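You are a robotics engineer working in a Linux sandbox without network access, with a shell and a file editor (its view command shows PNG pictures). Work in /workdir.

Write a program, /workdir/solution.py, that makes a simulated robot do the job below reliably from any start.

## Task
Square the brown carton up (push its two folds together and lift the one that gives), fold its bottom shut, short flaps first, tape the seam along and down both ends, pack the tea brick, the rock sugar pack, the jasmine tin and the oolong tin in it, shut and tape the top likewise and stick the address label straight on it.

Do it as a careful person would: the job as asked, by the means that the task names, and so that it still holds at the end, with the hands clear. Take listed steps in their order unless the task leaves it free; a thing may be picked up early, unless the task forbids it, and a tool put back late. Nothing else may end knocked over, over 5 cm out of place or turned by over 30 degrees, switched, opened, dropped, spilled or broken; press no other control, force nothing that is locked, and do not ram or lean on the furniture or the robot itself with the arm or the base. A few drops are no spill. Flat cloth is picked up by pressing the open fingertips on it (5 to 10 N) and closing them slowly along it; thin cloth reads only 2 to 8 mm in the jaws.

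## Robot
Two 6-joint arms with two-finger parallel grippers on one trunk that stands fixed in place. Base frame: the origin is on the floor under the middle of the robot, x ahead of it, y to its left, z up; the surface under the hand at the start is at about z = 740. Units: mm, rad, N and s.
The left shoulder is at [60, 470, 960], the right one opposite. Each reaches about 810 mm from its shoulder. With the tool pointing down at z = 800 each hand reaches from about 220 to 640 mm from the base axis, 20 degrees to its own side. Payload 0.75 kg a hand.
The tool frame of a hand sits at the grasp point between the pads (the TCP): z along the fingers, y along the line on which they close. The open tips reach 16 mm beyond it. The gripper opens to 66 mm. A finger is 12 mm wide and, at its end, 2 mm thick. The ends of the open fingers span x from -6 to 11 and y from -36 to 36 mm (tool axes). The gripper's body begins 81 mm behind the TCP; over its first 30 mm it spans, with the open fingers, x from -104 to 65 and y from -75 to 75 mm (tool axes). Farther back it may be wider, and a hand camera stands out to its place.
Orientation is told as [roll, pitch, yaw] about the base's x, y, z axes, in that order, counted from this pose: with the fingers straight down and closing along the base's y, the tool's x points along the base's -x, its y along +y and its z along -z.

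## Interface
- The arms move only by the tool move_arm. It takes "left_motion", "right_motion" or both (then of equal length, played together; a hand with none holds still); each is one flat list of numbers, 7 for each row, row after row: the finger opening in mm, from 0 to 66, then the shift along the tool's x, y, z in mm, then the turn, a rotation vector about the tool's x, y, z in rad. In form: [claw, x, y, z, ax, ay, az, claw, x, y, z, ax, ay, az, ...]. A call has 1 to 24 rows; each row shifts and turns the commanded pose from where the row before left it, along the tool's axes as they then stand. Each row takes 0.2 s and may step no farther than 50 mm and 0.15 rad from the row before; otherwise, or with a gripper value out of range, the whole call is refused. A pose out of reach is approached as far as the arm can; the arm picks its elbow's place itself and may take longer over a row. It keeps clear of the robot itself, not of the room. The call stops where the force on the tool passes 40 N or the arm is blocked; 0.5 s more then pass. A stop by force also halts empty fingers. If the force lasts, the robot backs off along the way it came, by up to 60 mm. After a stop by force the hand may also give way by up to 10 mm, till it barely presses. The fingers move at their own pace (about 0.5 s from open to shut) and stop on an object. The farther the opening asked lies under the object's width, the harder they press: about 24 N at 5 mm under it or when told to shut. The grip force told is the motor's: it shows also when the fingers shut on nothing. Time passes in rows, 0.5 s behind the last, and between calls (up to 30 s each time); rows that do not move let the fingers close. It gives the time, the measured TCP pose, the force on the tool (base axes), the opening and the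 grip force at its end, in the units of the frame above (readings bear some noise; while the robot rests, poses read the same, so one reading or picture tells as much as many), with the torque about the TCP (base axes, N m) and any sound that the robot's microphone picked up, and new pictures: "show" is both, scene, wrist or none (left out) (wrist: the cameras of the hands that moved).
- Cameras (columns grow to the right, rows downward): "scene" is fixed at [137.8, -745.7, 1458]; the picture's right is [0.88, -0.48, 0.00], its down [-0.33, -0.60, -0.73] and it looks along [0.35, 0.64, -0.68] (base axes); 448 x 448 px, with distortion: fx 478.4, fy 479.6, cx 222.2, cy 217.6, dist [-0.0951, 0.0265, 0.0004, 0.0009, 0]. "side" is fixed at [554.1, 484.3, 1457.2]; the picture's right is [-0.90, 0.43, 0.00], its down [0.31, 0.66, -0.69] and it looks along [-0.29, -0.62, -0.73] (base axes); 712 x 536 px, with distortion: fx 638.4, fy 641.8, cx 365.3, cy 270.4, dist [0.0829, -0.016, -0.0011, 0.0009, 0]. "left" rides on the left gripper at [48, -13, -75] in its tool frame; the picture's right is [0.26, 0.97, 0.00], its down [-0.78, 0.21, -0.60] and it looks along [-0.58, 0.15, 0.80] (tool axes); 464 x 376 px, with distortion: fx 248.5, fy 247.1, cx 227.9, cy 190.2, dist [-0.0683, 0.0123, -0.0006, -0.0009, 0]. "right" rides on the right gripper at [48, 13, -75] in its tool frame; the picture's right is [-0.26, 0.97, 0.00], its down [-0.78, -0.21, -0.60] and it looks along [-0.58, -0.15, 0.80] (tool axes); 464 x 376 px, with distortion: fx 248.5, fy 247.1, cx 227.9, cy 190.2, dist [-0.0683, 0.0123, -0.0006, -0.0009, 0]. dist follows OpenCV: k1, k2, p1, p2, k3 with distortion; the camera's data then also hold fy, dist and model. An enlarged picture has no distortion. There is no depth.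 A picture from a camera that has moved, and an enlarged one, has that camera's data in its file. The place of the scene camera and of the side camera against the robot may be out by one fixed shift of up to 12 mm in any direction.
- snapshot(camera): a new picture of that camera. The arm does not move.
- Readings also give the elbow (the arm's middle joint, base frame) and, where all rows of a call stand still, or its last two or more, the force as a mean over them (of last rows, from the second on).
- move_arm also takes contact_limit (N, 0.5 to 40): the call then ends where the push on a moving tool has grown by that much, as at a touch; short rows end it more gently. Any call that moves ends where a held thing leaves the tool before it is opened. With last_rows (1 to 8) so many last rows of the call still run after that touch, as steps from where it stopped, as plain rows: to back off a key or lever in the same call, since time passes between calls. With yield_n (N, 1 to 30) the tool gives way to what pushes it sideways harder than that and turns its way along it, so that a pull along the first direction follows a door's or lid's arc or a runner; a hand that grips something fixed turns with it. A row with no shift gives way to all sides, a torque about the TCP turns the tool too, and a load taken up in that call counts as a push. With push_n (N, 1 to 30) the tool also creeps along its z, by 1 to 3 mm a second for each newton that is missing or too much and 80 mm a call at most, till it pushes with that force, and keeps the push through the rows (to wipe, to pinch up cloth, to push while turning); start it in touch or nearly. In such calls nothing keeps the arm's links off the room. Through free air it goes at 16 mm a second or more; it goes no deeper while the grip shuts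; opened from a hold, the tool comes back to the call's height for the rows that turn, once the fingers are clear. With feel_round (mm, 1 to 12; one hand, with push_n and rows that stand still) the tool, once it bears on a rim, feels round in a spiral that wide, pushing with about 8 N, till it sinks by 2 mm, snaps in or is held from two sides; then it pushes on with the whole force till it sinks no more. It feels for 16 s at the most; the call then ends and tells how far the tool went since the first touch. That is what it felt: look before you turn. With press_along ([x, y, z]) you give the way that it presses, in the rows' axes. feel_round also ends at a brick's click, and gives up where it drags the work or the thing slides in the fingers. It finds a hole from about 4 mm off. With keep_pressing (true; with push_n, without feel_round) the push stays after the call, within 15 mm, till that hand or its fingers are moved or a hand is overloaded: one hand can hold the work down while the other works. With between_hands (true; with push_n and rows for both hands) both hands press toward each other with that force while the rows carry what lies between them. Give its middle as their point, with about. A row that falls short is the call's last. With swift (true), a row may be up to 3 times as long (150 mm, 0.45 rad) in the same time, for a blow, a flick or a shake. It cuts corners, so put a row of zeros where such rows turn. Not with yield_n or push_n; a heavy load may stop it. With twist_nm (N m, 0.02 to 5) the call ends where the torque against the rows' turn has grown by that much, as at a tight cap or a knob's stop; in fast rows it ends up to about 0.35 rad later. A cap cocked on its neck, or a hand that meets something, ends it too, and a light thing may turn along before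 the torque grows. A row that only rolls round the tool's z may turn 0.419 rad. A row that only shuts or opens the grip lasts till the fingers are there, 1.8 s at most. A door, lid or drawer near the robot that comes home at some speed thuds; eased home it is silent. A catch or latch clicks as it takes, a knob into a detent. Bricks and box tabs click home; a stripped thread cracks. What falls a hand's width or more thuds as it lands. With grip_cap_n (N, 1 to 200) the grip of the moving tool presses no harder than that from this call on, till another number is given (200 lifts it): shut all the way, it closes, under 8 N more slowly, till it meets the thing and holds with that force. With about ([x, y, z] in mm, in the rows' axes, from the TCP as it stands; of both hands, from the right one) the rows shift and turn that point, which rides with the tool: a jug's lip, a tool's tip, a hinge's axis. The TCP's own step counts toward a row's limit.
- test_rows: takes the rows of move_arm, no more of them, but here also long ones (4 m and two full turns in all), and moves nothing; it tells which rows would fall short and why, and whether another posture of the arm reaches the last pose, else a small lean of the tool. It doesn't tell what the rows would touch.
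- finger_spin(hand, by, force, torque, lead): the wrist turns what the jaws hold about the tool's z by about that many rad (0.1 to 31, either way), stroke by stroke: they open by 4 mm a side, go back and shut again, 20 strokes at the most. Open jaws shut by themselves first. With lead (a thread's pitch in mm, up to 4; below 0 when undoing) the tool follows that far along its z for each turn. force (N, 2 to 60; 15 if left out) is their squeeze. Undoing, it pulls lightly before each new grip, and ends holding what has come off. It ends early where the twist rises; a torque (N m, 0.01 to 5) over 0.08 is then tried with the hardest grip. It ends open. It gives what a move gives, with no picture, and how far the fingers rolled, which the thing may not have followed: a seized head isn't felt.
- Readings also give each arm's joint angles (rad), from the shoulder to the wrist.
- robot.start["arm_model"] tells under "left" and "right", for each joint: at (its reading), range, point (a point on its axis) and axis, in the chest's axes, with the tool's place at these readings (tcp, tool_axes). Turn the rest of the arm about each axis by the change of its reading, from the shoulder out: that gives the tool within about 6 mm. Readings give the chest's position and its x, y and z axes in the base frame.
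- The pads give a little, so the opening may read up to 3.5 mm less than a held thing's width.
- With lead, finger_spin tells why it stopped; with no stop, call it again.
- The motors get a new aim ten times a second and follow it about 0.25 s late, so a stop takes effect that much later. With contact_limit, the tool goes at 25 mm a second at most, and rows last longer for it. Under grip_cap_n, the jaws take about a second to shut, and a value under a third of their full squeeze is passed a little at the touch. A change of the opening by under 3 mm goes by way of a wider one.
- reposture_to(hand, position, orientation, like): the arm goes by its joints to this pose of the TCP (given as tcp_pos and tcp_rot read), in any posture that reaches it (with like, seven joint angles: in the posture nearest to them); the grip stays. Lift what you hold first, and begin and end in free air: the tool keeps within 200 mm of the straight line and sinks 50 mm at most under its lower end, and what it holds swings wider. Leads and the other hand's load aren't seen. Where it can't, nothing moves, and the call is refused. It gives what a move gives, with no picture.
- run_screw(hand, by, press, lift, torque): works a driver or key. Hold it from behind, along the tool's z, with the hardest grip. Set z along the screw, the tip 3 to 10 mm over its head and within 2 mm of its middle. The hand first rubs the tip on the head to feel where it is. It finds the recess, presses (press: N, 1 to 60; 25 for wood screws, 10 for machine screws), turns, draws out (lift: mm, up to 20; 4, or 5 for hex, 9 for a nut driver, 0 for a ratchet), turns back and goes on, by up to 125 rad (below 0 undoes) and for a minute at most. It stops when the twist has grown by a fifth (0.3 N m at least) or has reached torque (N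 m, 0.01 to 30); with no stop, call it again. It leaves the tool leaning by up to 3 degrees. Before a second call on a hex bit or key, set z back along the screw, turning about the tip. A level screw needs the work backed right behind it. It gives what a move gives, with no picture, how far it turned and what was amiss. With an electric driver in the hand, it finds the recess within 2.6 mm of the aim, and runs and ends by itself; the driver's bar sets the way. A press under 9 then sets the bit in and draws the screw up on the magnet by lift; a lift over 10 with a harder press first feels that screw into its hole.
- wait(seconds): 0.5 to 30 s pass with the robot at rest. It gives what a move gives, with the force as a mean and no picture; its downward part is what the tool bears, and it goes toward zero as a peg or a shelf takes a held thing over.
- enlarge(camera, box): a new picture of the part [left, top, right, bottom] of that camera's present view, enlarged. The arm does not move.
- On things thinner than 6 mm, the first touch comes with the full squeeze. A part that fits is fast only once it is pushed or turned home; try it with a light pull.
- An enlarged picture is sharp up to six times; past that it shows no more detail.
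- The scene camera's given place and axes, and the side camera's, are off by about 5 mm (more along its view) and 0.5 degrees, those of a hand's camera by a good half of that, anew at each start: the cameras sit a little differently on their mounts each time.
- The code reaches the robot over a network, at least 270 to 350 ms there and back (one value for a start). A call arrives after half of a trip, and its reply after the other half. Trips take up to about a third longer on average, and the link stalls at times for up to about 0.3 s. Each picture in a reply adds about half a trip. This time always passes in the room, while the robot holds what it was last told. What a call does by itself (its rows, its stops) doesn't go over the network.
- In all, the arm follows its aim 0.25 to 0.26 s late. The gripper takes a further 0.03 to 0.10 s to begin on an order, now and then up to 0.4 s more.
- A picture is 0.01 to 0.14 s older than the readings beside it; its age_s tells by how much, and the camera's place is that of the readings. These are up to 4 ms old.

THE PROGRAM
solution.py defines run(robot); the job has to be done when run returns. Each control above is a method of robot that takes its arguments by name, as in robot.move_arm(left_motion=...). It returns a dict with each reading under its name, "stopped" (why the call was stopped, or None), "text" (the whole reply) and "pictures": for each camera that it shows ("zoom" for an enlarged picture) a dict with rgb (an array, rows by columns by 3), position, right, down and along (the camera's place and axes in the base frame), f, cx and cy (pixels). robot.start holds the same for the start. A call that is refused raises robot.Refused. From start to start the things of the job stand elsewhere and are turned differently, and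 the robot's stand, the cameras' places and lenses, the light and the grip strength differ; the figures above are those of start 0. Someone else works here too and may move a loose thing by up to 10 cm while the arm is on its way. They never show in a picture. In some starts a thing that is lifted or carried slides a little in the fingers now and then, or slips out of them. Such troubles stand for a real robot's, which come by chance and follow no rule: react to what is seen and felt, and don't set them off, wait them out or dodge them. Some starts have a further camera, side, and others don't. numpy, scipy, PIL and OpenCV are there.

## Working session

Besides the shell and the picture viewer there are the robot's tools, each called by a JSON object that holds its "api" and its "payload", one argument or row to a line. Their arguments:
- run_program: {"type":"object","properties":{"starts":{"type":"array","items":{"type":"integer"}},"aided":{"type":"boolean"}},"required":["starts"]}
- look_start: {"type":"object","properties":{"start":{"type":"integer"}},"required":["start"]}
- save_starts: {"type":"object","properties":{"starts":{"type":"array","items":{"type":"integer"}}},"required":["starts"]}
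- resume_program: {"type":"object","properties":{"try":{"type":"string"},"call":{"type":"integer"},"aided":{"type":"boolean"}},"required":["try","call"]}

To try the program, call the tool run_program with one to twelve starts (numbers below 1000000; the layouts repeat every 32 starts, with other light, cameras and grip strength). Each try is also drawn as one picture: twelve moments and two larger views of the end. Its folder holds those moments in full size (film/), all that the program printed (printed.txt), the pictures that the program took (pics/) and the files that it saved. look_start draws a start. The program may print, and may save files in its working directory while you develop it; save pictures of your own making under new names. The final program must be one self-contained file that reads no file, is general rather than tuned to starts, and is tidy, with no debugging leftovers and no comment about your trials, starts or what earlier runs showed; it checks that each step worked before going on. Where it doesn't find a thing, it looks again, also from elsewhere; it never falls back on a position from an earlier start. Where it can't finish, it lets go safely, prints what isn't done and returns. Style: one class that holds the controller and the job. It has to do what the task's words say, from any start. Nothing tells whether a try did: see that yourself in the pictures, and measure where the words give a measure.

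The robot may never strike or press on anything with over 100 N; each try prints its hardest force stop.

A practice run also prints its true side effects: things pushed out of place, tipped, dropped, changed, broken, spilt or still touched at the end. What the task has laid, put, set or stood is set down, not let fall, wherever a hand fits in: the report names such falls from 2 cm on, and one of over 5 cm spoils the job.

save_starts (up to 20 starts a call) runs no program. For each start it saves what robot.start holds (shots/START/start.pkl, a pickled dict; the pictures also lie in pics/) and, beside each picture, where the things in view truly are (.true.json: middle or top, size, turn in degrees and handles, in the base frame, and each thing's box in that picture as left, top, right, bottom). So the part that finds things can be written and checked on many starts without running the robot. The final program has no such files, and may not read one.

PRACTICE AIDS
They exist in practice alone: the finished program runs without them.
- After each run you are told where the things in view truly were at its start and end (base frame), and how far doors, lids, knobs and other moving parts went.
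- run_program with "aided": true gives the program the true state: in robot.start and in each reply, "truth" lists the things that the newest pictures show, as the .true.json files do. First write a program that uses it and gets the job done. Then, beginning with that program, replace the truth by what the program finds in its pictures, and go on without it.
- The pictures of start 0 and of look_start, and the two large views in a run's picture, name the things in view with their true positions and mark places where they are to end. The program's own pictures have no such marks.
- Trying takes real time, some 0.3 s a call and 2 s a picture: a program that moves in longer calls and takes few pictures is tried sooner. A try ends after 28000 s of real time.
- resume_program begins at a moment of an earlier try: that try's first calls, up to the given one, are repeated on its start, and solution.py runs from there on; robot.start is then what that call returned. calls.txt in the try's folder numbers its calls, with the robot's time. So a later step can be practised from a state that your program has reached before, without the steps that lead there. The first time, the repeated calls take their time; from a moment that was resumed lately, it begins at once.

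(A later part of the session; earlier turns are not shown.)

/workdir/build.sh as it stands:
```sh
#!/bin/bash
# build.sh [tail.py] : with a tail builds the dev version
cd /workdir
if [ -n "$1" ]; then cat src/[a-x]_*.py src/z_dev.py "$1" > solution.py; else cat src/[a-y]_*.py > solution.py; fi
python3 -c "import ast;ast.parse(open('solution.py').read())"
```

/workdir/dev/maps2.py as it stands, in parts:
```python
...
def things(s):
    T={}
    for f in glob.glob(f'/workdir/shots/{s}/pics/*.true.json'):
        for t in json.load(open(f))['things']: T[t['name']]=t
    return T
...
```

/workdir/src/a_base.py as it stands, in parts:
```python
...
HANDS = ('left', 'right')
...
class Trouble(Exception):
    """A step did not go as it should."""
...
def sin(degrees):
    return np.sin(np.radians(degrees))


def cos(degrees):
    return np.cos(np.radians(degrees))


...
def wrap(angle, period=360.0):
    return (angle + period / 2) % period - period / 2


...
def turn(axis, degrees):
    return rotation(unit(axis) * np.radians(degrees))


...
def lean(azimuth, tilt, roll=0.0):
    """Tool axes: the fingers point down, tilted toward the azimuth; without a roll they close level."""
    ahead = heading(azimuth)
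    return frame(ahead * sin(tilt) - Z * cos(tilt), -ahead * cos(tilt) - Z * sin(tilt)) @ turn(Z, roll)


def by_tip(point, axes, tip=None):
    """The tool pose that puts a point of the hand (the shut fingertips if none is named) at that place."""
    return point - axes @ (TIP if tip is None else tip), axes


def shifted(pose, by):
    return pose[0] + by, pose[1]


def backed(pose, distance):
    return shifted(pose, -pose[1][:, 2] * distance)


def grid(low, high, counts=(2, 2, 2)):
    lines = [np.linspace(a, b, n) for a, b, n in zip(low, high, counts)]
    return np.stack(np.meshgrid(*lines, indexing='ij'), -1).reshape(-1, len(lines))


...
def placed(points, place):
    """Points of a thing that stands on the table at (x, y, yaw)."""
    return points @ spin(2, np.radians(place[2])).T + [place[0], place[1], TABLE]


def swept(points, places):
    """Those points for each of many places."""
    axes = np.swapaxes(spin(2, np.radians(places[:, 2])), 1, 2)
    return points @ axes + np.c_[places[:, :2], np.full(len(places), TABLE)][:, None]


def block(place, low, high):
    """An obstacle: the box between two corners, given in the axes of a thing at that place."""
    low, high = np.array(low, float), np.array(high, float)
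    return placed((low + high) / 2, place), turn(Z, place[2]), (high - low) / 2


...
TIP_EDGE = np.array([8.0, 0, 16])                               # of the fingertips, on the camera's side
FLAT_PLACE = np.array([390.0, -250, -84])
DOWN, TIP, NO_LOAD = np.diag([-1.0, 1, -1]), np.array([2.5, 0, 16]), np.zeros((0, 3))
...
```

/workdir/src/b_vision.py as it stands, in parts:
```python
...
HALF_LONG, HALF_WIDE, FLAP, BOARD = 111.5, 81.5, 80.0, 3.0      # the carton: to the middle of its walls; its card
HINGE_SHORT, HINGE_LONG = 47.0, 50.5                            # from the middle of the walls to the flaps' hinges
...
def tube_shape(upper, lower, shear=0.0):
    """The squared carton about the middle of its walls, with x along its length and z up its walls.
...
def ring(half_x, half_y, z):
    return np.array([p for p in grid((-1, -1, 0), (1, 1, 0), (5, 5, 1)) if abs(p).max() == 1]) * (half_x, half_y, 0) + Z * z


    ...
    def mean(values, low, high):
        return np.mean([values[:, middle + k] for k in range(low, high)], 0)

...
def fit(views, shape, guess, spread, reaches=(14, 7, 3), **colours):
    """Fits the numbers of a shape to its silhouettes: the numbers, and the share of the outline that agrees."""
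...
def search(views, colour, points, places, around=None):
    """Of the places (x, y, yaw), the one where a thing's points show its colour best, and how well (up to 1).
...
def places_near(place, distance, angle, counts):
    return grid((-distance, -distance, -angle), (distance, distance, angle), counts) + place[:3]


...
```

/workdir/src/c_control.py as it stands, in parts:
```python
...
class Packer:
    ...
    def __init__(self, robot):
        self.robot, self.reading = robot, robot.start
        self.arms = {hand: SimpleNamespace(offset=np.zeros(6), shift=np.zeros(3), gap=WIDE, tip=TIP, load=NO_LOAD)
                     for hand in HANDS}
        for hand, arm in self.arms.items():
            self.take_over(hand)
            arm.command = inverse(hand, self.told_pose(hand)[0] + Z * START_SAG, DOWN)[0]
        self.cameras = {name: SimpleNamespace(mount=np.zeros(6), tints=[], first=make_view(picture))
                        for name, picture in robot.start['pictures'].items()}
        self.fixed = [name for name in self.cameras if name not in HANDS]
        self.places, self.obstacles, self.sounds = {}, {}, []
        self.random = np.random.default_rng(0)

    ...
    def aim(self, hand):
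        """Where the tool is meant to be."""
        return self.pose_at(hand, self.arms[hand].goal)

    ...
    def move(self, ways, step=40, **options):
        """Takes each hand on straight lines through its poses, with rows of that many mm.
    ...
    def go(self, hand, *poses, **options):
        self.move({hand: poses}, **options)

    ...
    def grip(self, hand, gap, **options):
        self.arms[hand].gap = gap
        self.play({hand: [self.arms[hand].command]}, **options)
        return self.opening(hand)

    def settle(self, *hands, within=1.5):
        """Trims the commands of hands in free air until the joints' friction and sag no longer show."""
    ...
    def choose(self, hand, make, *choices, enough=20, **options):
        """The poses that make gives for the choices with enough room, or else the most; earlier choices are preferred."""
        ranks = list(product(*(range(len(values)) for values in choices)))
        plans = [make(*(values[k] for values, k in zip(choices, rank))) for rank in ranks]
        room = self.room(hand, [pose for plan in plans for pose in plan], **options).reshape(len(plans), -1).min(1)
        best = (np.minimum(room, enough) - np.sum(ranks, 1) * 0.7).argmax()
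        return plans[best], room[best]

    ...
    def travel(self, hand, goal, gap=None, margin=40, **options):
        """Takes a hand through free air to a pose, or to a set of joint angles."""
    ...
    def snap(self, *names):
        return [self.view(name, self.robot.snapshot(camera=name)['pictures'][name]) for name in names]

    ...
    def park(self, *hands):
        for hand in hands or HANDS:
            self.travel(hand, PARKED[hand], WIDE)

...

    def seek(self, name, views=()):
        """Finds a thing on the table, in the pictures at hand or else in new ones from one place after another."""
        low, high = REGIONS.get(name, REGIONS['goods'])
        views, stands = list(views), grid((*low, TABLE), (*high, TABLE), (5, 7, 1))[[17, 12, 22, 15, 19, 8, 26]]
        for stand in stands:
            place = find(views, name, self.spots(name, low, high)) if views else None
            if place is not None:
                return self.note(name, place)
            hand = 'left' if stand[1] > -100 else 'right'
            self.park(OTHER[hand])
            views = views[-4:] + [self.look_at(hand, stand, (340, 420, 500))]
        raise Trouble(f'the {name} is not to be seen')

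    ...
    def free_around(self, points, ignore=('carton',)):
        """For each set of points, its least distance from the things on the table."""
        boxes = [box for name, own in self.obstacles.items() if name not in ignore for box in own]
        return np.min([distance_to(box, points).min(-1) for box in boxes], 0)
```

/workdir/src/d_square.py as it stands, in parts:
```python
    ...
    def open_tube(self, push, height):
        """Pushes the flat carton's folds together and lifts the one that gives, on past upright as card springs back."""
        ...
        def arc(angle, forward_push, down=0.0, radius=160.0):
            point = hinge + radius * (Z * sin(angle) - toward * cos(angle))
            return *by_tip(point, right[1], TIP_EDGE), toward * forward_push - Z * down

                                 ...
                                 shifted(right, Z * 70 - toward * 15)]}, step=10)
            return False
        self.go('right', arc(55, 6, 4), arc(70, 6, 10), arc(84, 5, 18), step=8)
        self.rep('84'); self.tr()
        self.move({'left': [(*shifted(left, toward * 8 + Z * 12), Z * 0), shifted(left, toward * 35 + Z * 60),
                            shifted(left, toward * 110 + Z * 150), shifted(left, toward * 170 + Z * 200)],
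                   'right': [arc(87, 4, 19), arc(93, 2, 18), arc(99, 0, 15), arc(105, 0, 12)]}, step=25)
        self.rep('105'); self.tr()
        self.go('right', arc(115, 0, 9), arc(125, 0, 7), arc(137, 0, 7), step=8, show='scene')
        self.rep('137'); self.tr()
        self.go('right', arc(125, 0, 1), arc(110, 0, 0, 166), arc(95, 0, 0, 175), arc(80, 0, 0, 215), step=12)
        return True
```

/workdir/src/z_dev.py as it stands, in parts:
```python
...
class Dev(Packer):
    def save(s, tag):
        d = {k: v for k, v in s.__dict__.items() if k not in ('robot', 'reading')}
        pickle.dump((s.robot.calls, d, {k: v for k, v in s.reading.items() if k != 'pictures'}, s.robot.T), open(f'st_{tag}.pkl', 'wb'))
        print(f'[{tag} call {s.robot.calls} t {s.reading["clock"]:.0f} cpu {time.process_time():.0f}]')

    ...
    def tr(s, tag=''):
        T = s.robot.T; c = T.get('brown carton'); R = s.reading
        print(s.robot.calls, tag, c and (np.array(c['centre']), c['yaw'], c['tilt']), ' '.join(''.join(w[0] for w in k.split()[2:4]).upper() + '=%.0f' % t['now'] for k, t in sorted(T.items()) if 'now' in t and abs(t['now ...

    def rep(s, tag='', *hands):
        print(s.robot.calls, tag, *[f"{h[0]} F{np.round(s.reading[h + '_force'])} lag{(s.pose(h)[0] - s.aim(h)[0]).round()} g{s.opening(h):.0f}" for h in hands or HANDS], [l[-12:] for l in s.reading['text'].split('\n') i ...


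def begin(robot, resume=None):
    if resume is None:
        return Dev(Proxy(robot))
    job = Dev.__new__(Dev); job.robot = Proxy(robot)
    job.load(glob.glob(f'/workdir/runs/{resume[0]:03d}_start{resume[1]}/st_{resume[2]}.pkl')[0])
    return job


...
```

{"api": "resume_program", "payload": {
  "try": "060_start20",
  "call": 32,
  "aided": true
}}

```text
start 20: the program ran to its end; ended at 272 s after 83 calls; force stops 0; side effects: none; picture: runs/061_start20/film.png
truly, at the start (base frame, mm): tea brick middle [459.0, 28.0, 753.0], turned 38.0 degrees; brown carton inside top [494.0, -162.0, 823.0], turned -119.0 degrees; rock sugar pack middle [338.0, 165.0, 758.0], turned -128.0 degrees; jasmine tin middle [342.0, -2.0, 760.0], turned -118.0 degrees; oolong tin middle [432.0, 221.0, 760.0], turned 81.0 degrees; address label middle [606.0, 90.0, 815.0], turned -127.0 degrees; brown carton back bottom flap middle [376.0, -279.0, 751.0], turned to 0.0 degrees (shut 90.0, open 0.0); brown carton front bottom flap middle [453.0, -140.0, 742.0], turned to 0.0 degrees (shut 90.0, open 0.0); brown carton left bottom flap middle [471.0, -115.0, 748.0], turned to 0.0 degrees (shut 90.0, open 0.0); brown carton right bottom flap middle [364.0, -308.0, 745.0], turned to -0.0 degrees (shut 90.0, open 0.0); brown carton back wall middle [456.0, -324.0, 751.0], turned to 178.0 degrees (shut 90.0, open 0.0); brown carton left wall middle [548.0, -157.0, 748.0], turned to 2.0 degrees (shut 90.0, open 0.0); brown carton right wall middle [441.0, -350.0, 745.0], turned to 2.0 degrees (shut 90.0, open 0.0); brown carton back top flap middle [535.0, -368.0, 751.0], turned to 0.0 degrees (shut 90.0, open 0.0); brown carton front top flap middle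 [613.0, -228.0, 742.0], turned to 0.0 degrees (shut 90.0, open 0.0); brown carton left top flap middle [624.0, -200.0, 748.0], turned to 0.0 degrees (shut 90.0, open 0.0)
truly, at the end (base frame, mm): brown carton middle [414.0, -218.0, 742.0], turned -82.0 degrees; tea brick middle [459.0, 28.0, 753.0], turned 38.0 degrees; brown carton inside top [370.0, -224.0, 823.0], turned -82.0 degrees; rock sugar pack middle [338.0, 165.0, 758.0], turned -128.0 degrees; jasmine tin middle [342.0, -2.0, 760.0], turned -118.0 degrees; oolong tin middle [432.0, 221.0, 760.0], turned 81.0 degrees; address label middle [606.0, 90.0, 815.0], turned -127.0 degrees; brown carton back wall middle [418.0, -245.0, 903.0], turned to 100.0 degrees (shut 90.0, open 0.0); brown carton right wall middle [432.0, -342.0, 822.0], turned to 80.0 degrees (shut 90.0, open 0.0); brown carton back top flap middle [509.0, -232.0, 903.0], turned to 0.0 degrees (shut 90.0, open 0.0); brown carton right top flap middle [519.0, -329.0, 822.0], turned to 0.1 degrees (shut 90.0, open 0.0); brown carton back bottom flap middle [328.0, -258.0, 903.0], turned to 0.0 degrees (shut 90.0, open 0.0); brown carton right bottom flap middle [346.0, -354.0, 822.0], turned to 0.1 degrees (shut 90.0, open 0.0); brown carton left wall middle [400.0, -121.0, 823.0], turned to 80.0 degrees (shut 90.0, open 0.0); brown carton left bottom flap middle [314.0, -133.0, 823.0], turned to 0.3 degrees (shut 90.0, open 0.0); brown carton left top flap middle [487.0, -108.0, 823.0], turned to -0.0 degrees (shut 90.0, open 0.0)
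truly, parts that move: brown carton back bottom flap turns from 90 (shut) to 0 (open) degrees: 0 at the start, 0 to 0 on the way, 0 at the end; brown carton front bottom flap turns from 90 (shut) to 0 (open) degrees: 0 at the start, -0.1 to 0.2 on the way, 0.2 at the end; brown carton left bottom flap turns from 90 (shut) to 0 (open) degrees: 0 at the start, 0 to 0.4 on the way, 0.3 at the end; brown carton right bottom flap turns from 90 (shut) to 0 (open) degrees: -0 at the start, -0 to 0.2 on the way, 0.1 at the end; brown carton back wall turns from 90 (shut) to 0 (open) degrees: 178 at the start, 45 to 178 on the way, 100 at the end; brown carton left wall turns from 90 (shut) to 0 (open) degrees: 2 at the start, 2 to 135 on the way, 80 at the end; brown carton right wall turns from 90 (shut) to 0 (open) degrees: 2 at the start, 2 to 135 on the way, 80 at the end; brown carton back top flap turns from 90 (shut) to 0 (open) degrees: 0 at the start, 0 to 0 on the way, 0 at the end
[slid call 90 t 217 cpu 4]
[ 426.7 -292.7  -80.3]
100 down l F[-3.  4. 14.] lag[-0. -0.  4.] g66 r F[-1.  0.  2.] lag[ 3. -3.  8.] g0 
106 hover l F[-2.  5. 14.] lag[-0.  0.  3.] g66 r F[ 0. -0.  1.] lag[-1.  1. -1.] g0 
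107 push l F[-4. 18.  9.] lag[4. 1. 3.] g66 r F[  8. -17.  -0.] lag[-4. -0. -7.] g0 
107  (array([ 417., -213.,  743.]), -80.0, 0) BW=178 LW=2 RW=2
108 lift l F[-4. 17.  9.] lag[3. 1. 3.] g66 r F[  5. -15.  -2.] lag[-4.  1. -9.] g0 
108  (array([ 417., -214.,  743.]), -80.0, 0) BW=170 LW=10 RW=10
110 40 l F[-2.  8. 11.] lag[3. 1. 3.] g66 r F[  4. -10.   3.] lag[ 0. -8. -6.] g0 
110  (array([ 417., -214.,  743.]), -80.0, 1) BW=142 LW=38 RW=38
111 84 l F[-2.  6. 11.] lag[4. 1. 3.] g66 r F[ 4. -3. 25.] lag[-1.  3.  1.] g0 
111  (array([ 417., -216.,  744.]), -80.0, 1) BW=91 LW=89 RW=89
112 105 l F[ 4. -3.  0.] lag[-1. -7. -2.] g66 r F[ 3.  3. 13.] lag[-1.  2. -1.] g0 
112  (array([ 417., -216.,  742.]), -80.0, 0) BW=72 LW=108 RW=108
113 137 l F[ 3. -4.  1.] lag[-2. -6. -3.] g66 r F[-7. -9. 23.] lag[  3. -10.   7.] g0 
113  (array([ 418., -216.,  742.]), -81.0, 0) BW=45 LW=135 RW=135
True
115  (array([ 414., -218.,  742.]), -82.0, 0) BW=100 LW=80 RW=80
[tube call 115 t 272 cpu 4]
```

```bash
cd /workdir; python3 - <<'E'
s=open('/workdir/src/d_square.py').read()
s=s.replace("arc(137, 0, 7), step=8, show='scene')","arc(134, 0, 7), step=8)")
s=s.replace("""        self.go('right', arc(125, 0, 1), arc(110, 0, 0, 166), arc(95, 0, 0, 175), arc(80, 0, 0, 215), step=12)
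        return True
""","""        self.go('right', arc(125, 0, 4), arc(110, 0, 4), arc(97, 0, 3), arc(86, 0, 1), arc(78, 0), step=6)
        self.go('right', arc(70, 0, 0, 215))
        self.note_carton(np.r_[placed(X * -80, place)[:2], place[2] + 180], lying=True, sealed=False, shear=5, flaps=[0] * 4)
        return True
""")
s+='''
    def work_place(self):
        """Where the carton is best shut, taped and turned over: within reach of both arms and clear of the things."""
        body = np.vstack([ring(120, 90, 20), ring(120, 135, 60), grid((120, -90, 70), (190, 90, 70), (2, 5, 1))])
        goals = grid((370, -250, WORK_PLACE[2]), (430, -150, WORK_PLACE[2]), (7, 11, 1))
        support = swept(ring(113, 83, 0), goals)[..., 0].min(1) - self.edge
        scores = np.minimum.reduce([self.free_around(swept(body, goals)), support + 25, np.full(len(goals), 25)])
        return goals[(scores - np.linalg.norm(goals - WORK_PLACE, axis=1) * 0.2).argmax()]

    def stand_up(self, goal):
        """Takes the lying carton by its upper near flap and stands it at the goal with that end up."""
        carton, start = self.carton, self.places['carton']
        far = HINGE_LONG + (BOARD / 2 if carton.sealed else FLAP)
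        change = np.r_[goal[:2] - start[:2], wrap(goal[2] - start[2])]

        def plan(along, skew, roll):
            poses = []
            for t in np.linspace(0, 1, 7):
                tilt = 90 * (1 - t)
                height = far * cos(tilt) + (HALF_WIDE + 1.5) * sin(tilt) + 10 * (t > 0)
                point = turn(X, -tilt) @ (along - HALF_WIDE * sin(carton.shear), -HALF_WIDE, HINGE_LONG + FLAP - 15)
                axes = turn(X, -tilt * 8 / 9) @ turn(Y, skew) @ DOWN @ turn(Z, roll)
                poses.append((placed(point + Z * height, start + change * t), turn(Z, start[2] + change[2] * t) @ axes))
            return [backed(poses[0], 50)] + poses + [shifted(poses[-1], Z * 70)]

        way, room = self.choose('right', plan, (0, 25, 50), (0, -15, 15, -30, 30), (0, 180), gap=50, ignore=('carton',))
        print('flip room', room)
        self.travel('right', way[0], 50)
        self.settle('right', within=3)
        self.go('right', way[1], step=20)
        if not 1 < self.grip('right', 0) < 7:
            self.grip('right', 50)
            self.go('right', way[0])
            raise Trouble('the flap was missed')
        self.go('right', *way[2:-1], step=18)
        self.settle('right', within=3)
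        self.go('right', shifted(way[-2], -Z * 11), step=6)
        self.grip('right', 40)
        self.go('right', way[-1])
        self.note_carton(goal, lying=False)
'''
open('/workdir/src/d_square.py','w').write(s)
s=open('/workdir/src/a_base.py').read()
s=s.replace("FLAT_PLACE = np.array([390.0, -250, -84])","FLAT_PLACE, WORK_PLACE = np.array([390.0, -250, -84]), np.array([400.0, -170, 110])")
open('/workdir/src/a_base.py','w').write(s)
s=open('/workdir/src/c_control.py').read()
s=s.replace("        self.random = np","        self.carton = SimpleNamespace(lying=True, sealed=False, shear=0.0, flaps=[0] * 4)\n        self.random = np")
s=s.replace("    def seek(self","""    def carton_parts(self, shear, flaps):
        \"\"\"The squared carton's panels about its place. Its x points left, its y toward the robot.\"\"\"
        parts = tube_shape(flaps, [90 * self.carton.sealed] * 4, shear)
        parts = [part @ turn(X, -90 * self.carton.lying).T for part in parts]
        return [part - Z * np.vstack(parts)[:, 2].min() for part in parts]

    def note_carton(self, place, **state):
        vars(self.carton).update(state)
        corners = np.vstack(self.carton_parts(self.carton.shear, self.carton.flaps))
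        self.places['carton'] = np.array([*place[:2], wrap(place[2])])
        self.obstacles['carton'] = [block(place, corners.min(0), corners.max(0))]

    def fit_carton(self, views, loose=6):
        \"\"\"Fits the carton, with flaps that many degrees uncertain: place, shear and flap angles, and the agreement.\"\"\"
        def shape(values):
            return [placed(part, values) for part in self.carton_parts(values[3], values[4:])]

        known = self.places['carton']
        points = np.vstack([part[::2] * 0.8 + part.mean(0) * 0.2 for part in self.carton_parts(self.carton.shear, self.carton.flaps)])
        sought = search(views, 'card', points, places_near(known, 120, 30, (17, 17, 7)))[0]
        fits = [fit(views, shape, np.r_[place, self.carton.shear, self.carton.flaps], (20, 20, 8, 5) + (loose,) * 4,
                    outside=('table', 'white', 'dark')) for place in (known, sought)]
        return max(fits, key=lambda result: result[1])

    def see_carton(self, hands=HANDS, loose=6):
        \"\"\"Finds the squared carton anew with the fixed cameras and those hands' cameras.\"\"\"
        if hands:
            self.park(*hands)
        views = self.snap(*hands, *self.fixed)
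        values, agreeing = self.fit_carton(views, loose)
        self.seen = views, values, agreeing
        if agreeing < 0.3:
            raise Trouble('the carton does not look as it should')
        self.note_carton(values[:3], shear=values[3], flaps=values[4:])

    def on_carton(self, point, axes, force=(0, 0, 0), tip=None):
        \"\"\"A pose with its force, all given in the carton's axes.\"\"\"
        place, shear = self.places['carton'], self.carton.shear
        point = np.array([point[0] + point[1] * sin(shear), point[1] * cos(shear), point[2]])
        return *by_tip(placed(point, place), turn(Z, place[2]) @ axes, tip), turn(Z, place[2]) @ force

    def seek(self""")
open('/workdir/src/c_control.py','w').write(s)
s=open('/workdir/src/z_dev.py').read()
s=s.replace("    def rep(s","""    def cs(s, tag=''):
        T = s.robot.new; g = lambda n: np.array(T['brown carton' + n]['centre']) if 'brown carton' + n in T else None
        e = None
        for p, q, k in ((' left wall', ' right wall', 0), (' front wall', ' back wall', 0)):
            if g(p) is not None and g(q) is not None: e = ((g(p) + g(q)) / 2)[:2] - s.places['carton'][:2]
        print(s.robot.calls, tag, 'seen', s.seen[1], 'agree %.2f' % s.seen[2], 'true-seen', e); s.tr('   ')

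    def rep(s""")
open('/workdir/src/z_dev.py','w').write(s)
E
cat > src/e_shut.py <<'E'

    # ------------------------------------------------------------------------------------------------------ shutting

    def middle_height(self):
        """How far the middle of the standing carton's walls is above the table."""
        return HINGE_LONG + (BOARD / 2 if self.carton.sealed else FLAP)

    def flap_point(self, outward, across, angle, radius, off=5.0):
        """A point off the outer face of the upper flap on that side, when the flap is folded by that angle."""
        reach, hinge = (HALF_LONG, HINGE_SHORT) if outward[0] else (HALF_WIDE, HINGE_LONG)
        return (outward * (reach - radius * sin(angle) + off * cos(angle)) + across
                + Z * (self.middle_height() + hinge + radius * cos(angle) + off * sin(angle)))

    def fold_short_flaps(self):
        """Folds both short flaps in against each other. The left fingers do so astride the far long flap, which the
        outer one then folds over them; they end up holding it."""
        inner = np.array([2.5, -FORK / 2, 16])
        left, right = [], []
        for angle, radius, off, push, down, y in ((0, 68, 32, 0, 0, -48), (0, 68, 6, 0, 0, -48), (25, 63, 5, 2, 2.5, -48),
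                                                  (50, 55, 5, 2, 5, -45), (75, 46, 5, 1, 6.5, -20), (98, 42, 5, 0, 7, 12)):
            left.append(self.on_carton(self.flap_point(X, Y * -47, angle, radius, off), lean(180, 50),
                                       (-push, 0, -down), inner))
            right.append(self.on_carton(self.flap_point(-X, Y * y, angle, radius, off), lean(0, 52), (push, 0, -down)))
        self.travel('left', left[0][:2], FORK)
        self.travel('right', right[0][:2], 0)
        self.settle(*HANDS, within=2.5)
        self.move({'left': left[1:], 'right': right[1:]}, step=9)
        self.rep('shorts'); self.robot.snapshot(camera='scene'); self.tr()
        pivot = self.flap_point(X, Y * -47, 98, 42)
        self.go('left', *[self.on_carton(pivot, turn(X, -roll) @ lean(180, 50), (0, 0, -6), inner) for roll in (20, 40, 60)],
                step=10)
        self.rep('rolled'); self.robot.snapshot(camera='scene'); self.tr()
        self.grip('left', 0)
        self.go('right', (*backed(right[-1], 15), Z * 0), backed(right[-1], 110))
        self.rep('pinched'); self.robot.snapshot(camera='scene'); self.tr()

    def fold_long_flaps(self):
        """Shuts the near long flap with the right hand; then the left lets go of the far one and holds both down."""
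        right = [self.on_carton(self.flap_point(Y, X * -5, angle, radius, off), lean(-90, 55), (0, -push, -down))
                 for angle, radius, off, push, down in ((0, 68, 32, 0, 0), (0, 68, 6, 0, 0), (25, 66, 5, 2, 2.5),
                                                        (50, 62, 5, 2, 4.5), (75, 58, 5, 1, 6), (93, 56, 5, 0, 7))]
        self.travel('right', right[0][:2], 0)
        self.settle('right', within=3)
        self.go('right', *right[1:], step=9)
        self.rep('near'); self.robot.snapshot(camera='scene'); self.tr()
        self.grip('left', 24)
        self.go('left', (*backed(self.aim('left'), 25), Z * 0), backed(self.aim('left'), 90), step=15)
        self.rep('out'); self.robot.snapshot(camera='scene'); self.tr()
        outer = np.array([2.5, 26, 16])
        left = [self.on_carton(self.flap_point(-Y, X * 72, angle, radius, off), lean(180, 50), (0, 0, -down), outer)
                for angle, radius, off, down in ((10, 66, 30, 0), (25, 66, 5, 0), (50, 62, 5, 4), (75, 58, 5, 6), (92, 55, 5, 13))]
        self.arms['left'].gap = 52
        self.go('left', shifted(backed(left[0], 60), Z * 30), shifted(left[0], Z * 30), left[0])
        self.settle('left', within=3)
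        self.go('left', *left[1:], step=9)
        self.go('right', (*backed(right[-1], 15), Z * 0), backed(right[-1], 90))
        self.note_carton(self.places['carton'], flaps=[90] * 4)
        self.rep('held'); self.robot.snapshot(camera='scene'); self.tr()
E
sed -i "s/^WIDE, START_SAG = .*/WIDE, FORK, START_SAG = 66.0, 48.0, 7.0/" src/a_base.py
cat > tmp/run.py <<'E'
@guarded
def run(robot):
    j=begin(robot,(61,20,'slid'))
    j.carton = SimpleNamespace(lying=True, sealed=False, shear=0.0, flaps=[0] * 4)
    j.open_tube(16,4.5); j.see_carton(); j.cs(); j.save('tube')
    g=j.work_place(); print(g)
    j.stand_up(g); j.see_carton(); j.cs(); j.save('stood')
    j.fold_short_flaps(); j.save('shorts')
    j.fold_long_flaps(); j.save('longs')
E
./build.sh tmp/run.py
```

```text
(no output)
```

{"api": "resume_program", "payload": {
  "try": "061_start20",
  "call": 90,
  "aided": true
}}

```text
start 20: the program ran to its end; ended at 307 s after 38 calls; force stops 0; side effects: none; picture: runs/062_start20/film.png
truly, at the start (base frame, mm): tea brick middle [459.0, 28.0, 753.0], turned 38.0 degrees; brown carton inside top [494.0, -162.0, 823.0], turned -119.0 degrees; rock sugar pack middle [338.0, 165.0, 758.0], turned -128.0 degrees; jasmine tin middle [342.0, -2.0, 760.0], turned -118.0 degrees; oolong tin middle [432.0, 221.0, 760.0], turned 81.0 degrees; address label middle [606.0, 90.0, 815.0], turned -127.0 degrees; brown carton back bottom flap middle [376.0, -279.0, 751.0], turned to 0.0 degrees (shut 90.0, open 0.0); brown carton front bottom flap middle [453.0, -140.0, 742.0], turned to 0.0 degrees (shut 90.0, open 0.0); brown carton left bottom flap middle [471.0, -115.0, 748.0], turned to 0.0 degrees (shut 90.0, open 0.0);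 brown carton right bottom flap middle [364.0, -308.0, 745.0], turned to -0.0 degrees (shut 90.0, open 0.0); brown carton back wall middle [456.0, -324.0, 751.0], turned to 178.0 degrees (shut 90.0, open 0.0); brown carton left wall middle [548.0, -157.0, 748.0], turned to 2.0 degrees (shut 90.0, open 0.0); brown carton right wall middle [441.0, -350.0, 745.0], turned to 2.0 degrees (shut 90.0, open 0.0); brown carton back top flap middle [535.0, -368.0, 751.0], turned to 0.0 degrees (shut 90.0, open 0.0); brown carton front top flap middle [613.0, -228.0, 742.0], turned to 0.0 degrees (shut 90.0, open 0.0); brown carton left top flap middle [624.0, -200.0, 748.0], turned to 0.0 degrees (shut 90.0, open 0.0)
truly, at the end (base frame, mm): brown carton middle [420.0, -229.0, 742.0], turned -81.0 degrees; tea brick middle [459.0, 28.0, 753.0], turned 38.0 degrees; brown carton inside top [376.0, -236.0, 823.0], turned -81.0 degrees; rock sugar pack middle [338.0, 165.0, 758.0], turned -128.0 degrees; jasmine tin middle [342.0, -2.0, 760.0], turned -118.0 degrees; oolong tin middle [432.0, 221.0, 760.0], turned 81.0 degrees; address label middle [606.0, 90.0, 815.0], turned -127.0 degrees; brown carton left bottom flap middle [329.0, -212.0, 748.0], turned to 0.2 degrees (shut 90.0, open 0.0); brown carton front bottom flap middle [329.0, -243.0, 742.0], turned to 0.2 degrees (shut 90.0, open 0.0); brown carton left wall middle [415.0, -199.0, 748.0], turned to 2.0 degrees (shut 90.0, open 0.0); brown carton back bottom flap middle [353.0, -401.0, 751.0], turned to 0.0 degrees (shut 90.0, open 0.0); brown carton right bottom flap middle [362.0, -430.0, 745.0], turned to 0.2 degrees (shut 90.0, open 0.0); brown carton back wall middle [443.0, -387.0, 751.0], turned to 178.0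 degrees (shut 90.0, open 0.0); brown carton left top flap middle [502.0, -186.0, 748.0], turned to -0.0 degrees (shut 90.0, open 0.0); brown carton front top flap middle [510.0, -215.0, 742.0], turned to 0.1 degrees (shut 90.0, open 0.0); brown carton right wall middle [448.0, -417.0, 745.0], turned to 2.0 degrees (shut 90.0, open 0.0)
truly, parts that move: brown carton back bottom flap turns from 90 (shut) to 0 (open) degrees: 0 at the start, 0 to 0 on the way, 0 at the end; brown carton front bottom flap turns from 90 (shut) to 0 (open) degrees: 0 at the start, -0.1 to 0.2 on the way, 0.2 at the end; brown carton left bottom flap turns from 90 (shut) to 0 (open) degrees: 0 at the start, 0 to 0.4 on the way, 0.2 at the end; brown carton right bottom flap turns from 90 (shut) to 0 (open) degrees: -0 at the start, -0 to 0.2 on the way, 0.2 at the end; brown carton back wall turns from 90 (shut) to 0 (open) degrees: 178 at the start, 178 to 178 on the way, 178 at the end; brown carton left wall turns from 90 (shut) to 0 (open) degrees: 2 at the start, 2 to 2 on the way, 2 at the end; brown carton right wall turns from 90 (shut) to 0 (open) degrees: 2 at the start, 2 to 2 on the way, 2 at the end; brown carton back top flap turns from 90 (shut) to 0 (open) degrees: 0 at the start, 0 to 0 on the way, 0 at the end
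100 down l F[-3.  4. 12.] lag[-1.  0.  3.] g66 r F[ 1. -1.  2.] lag[ 4. -3.  9.] g0 
105 hover l F[-3.  4. 12.] lag[-1.  0.  3.] g66 r F[-4.  1.  2.] lag[-0. -1. -0.] g0 
106 push l F[-7. 22.  9.] lag[3. 2. 3.] g66 r F[  2. -11.   6.] lag[ 1.  7. -3.] g0 
106  (array([ 416., -213.,  743.]), -80.0, 1) BW=178 LW=2 RW=2
107 lift l F[-2.  3.  1.] lag[-22. -16.   3.] g66 r F[ 2. -1. -3.] lag[ -5.  39. -11.] g0 
107  (array([ 419., -228.,  743.]), -81.0, 1) BW=178 LW=2 RW=2
109 40 l F[ 2. -9.  5.] lag[-21. -16.   2.] g66 r F[ 4.  0. -2.] lag[ 0. 11. -8.] g0 
109  (array([ 420., -229.,  742.]), -81.0, 0) BW=178 LW=2 RW=2
110 84 l F[ 1. -8.  5.] lag[-21. -16.   3.] g66 r F[ 2.  0. -1.] lag[-11.   4. -25.] g0 
110  (array([ 420., -229.,  742.]), -81.0, 0) BW=178 LW=2 RW=2
111 105 l F[ 3. -4. -1.] lag[-1. -4. -2.] g66 r F[-2. -1. -1.] lag[ -7.  -7. -20.] g0 
111  (array([ 420., -229.,  742.]), -81.0, 0) BW=178 LW=2 RW=2
112 137 l F[ 3. -5. -1.] lag[-2. -4. -1.] g66 r F[-2. -2.  0.] lag[-3. -6. -9.] g0 
112  (array([ 420., -229.,  742.]), -81.0, 0) BW=178 LW=2 RW=2
122  seen [ 418.2 -243.6   98.4    8.4    1.2   -2.     1.3   -6.9] agree 0.32 true-seen [ 13.3 -64.4]
122     (array([ 420., -229.,  742.]), -81.0, 0) BW=178 LW=2 RW=2
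[tube call 122 t 287 cpu 3]
[ 400. -190.  110.]
flip room 5.2740187145889195
Traceback (most recent call last):
  File "solution.py", line 1246, in run
    f(robot)
    ~^^^^^^^
  File "solution.py", line 1257, in run
    j.stand_up(g); j.see_carton(); j.cs(); j.save('stood')
    ~~~~~~~~~~^^^
  File "solution.py", line 1120, in stand_up
    raise Trouble('the flap was missed')
<run_path>.Trouble: the flap was missed
```

```bash
cd /workdir && ls && ls src && wc -l src/* && cat build.sh
```

```text
build.sh
dev
pics
runs
shots
solution.py
src
start0
tmp
a_base.py
b_vision.py
c_control.py
d_square.py
e_shut.py
z_dev.py
  219 src/a_base.py
  324 src/b_vision.py
  430 src/c_control.py
  153 src/d_square.py
   58 src/e_shut.py
   66 src/z_dev.py
 1250 total
#!/bin/bash
# build.sh [tail.py] : with a tail builds the dev version
cd /workdir
if [ -n "$1" ]; then cat src/[a-x]_*.py src/z_dev.py "$1" > solution.py; else cat src/[a-y]_*.py > solution.py; fi
python3 -c "import ast;ast.parse(open('solution.py').read())"
```

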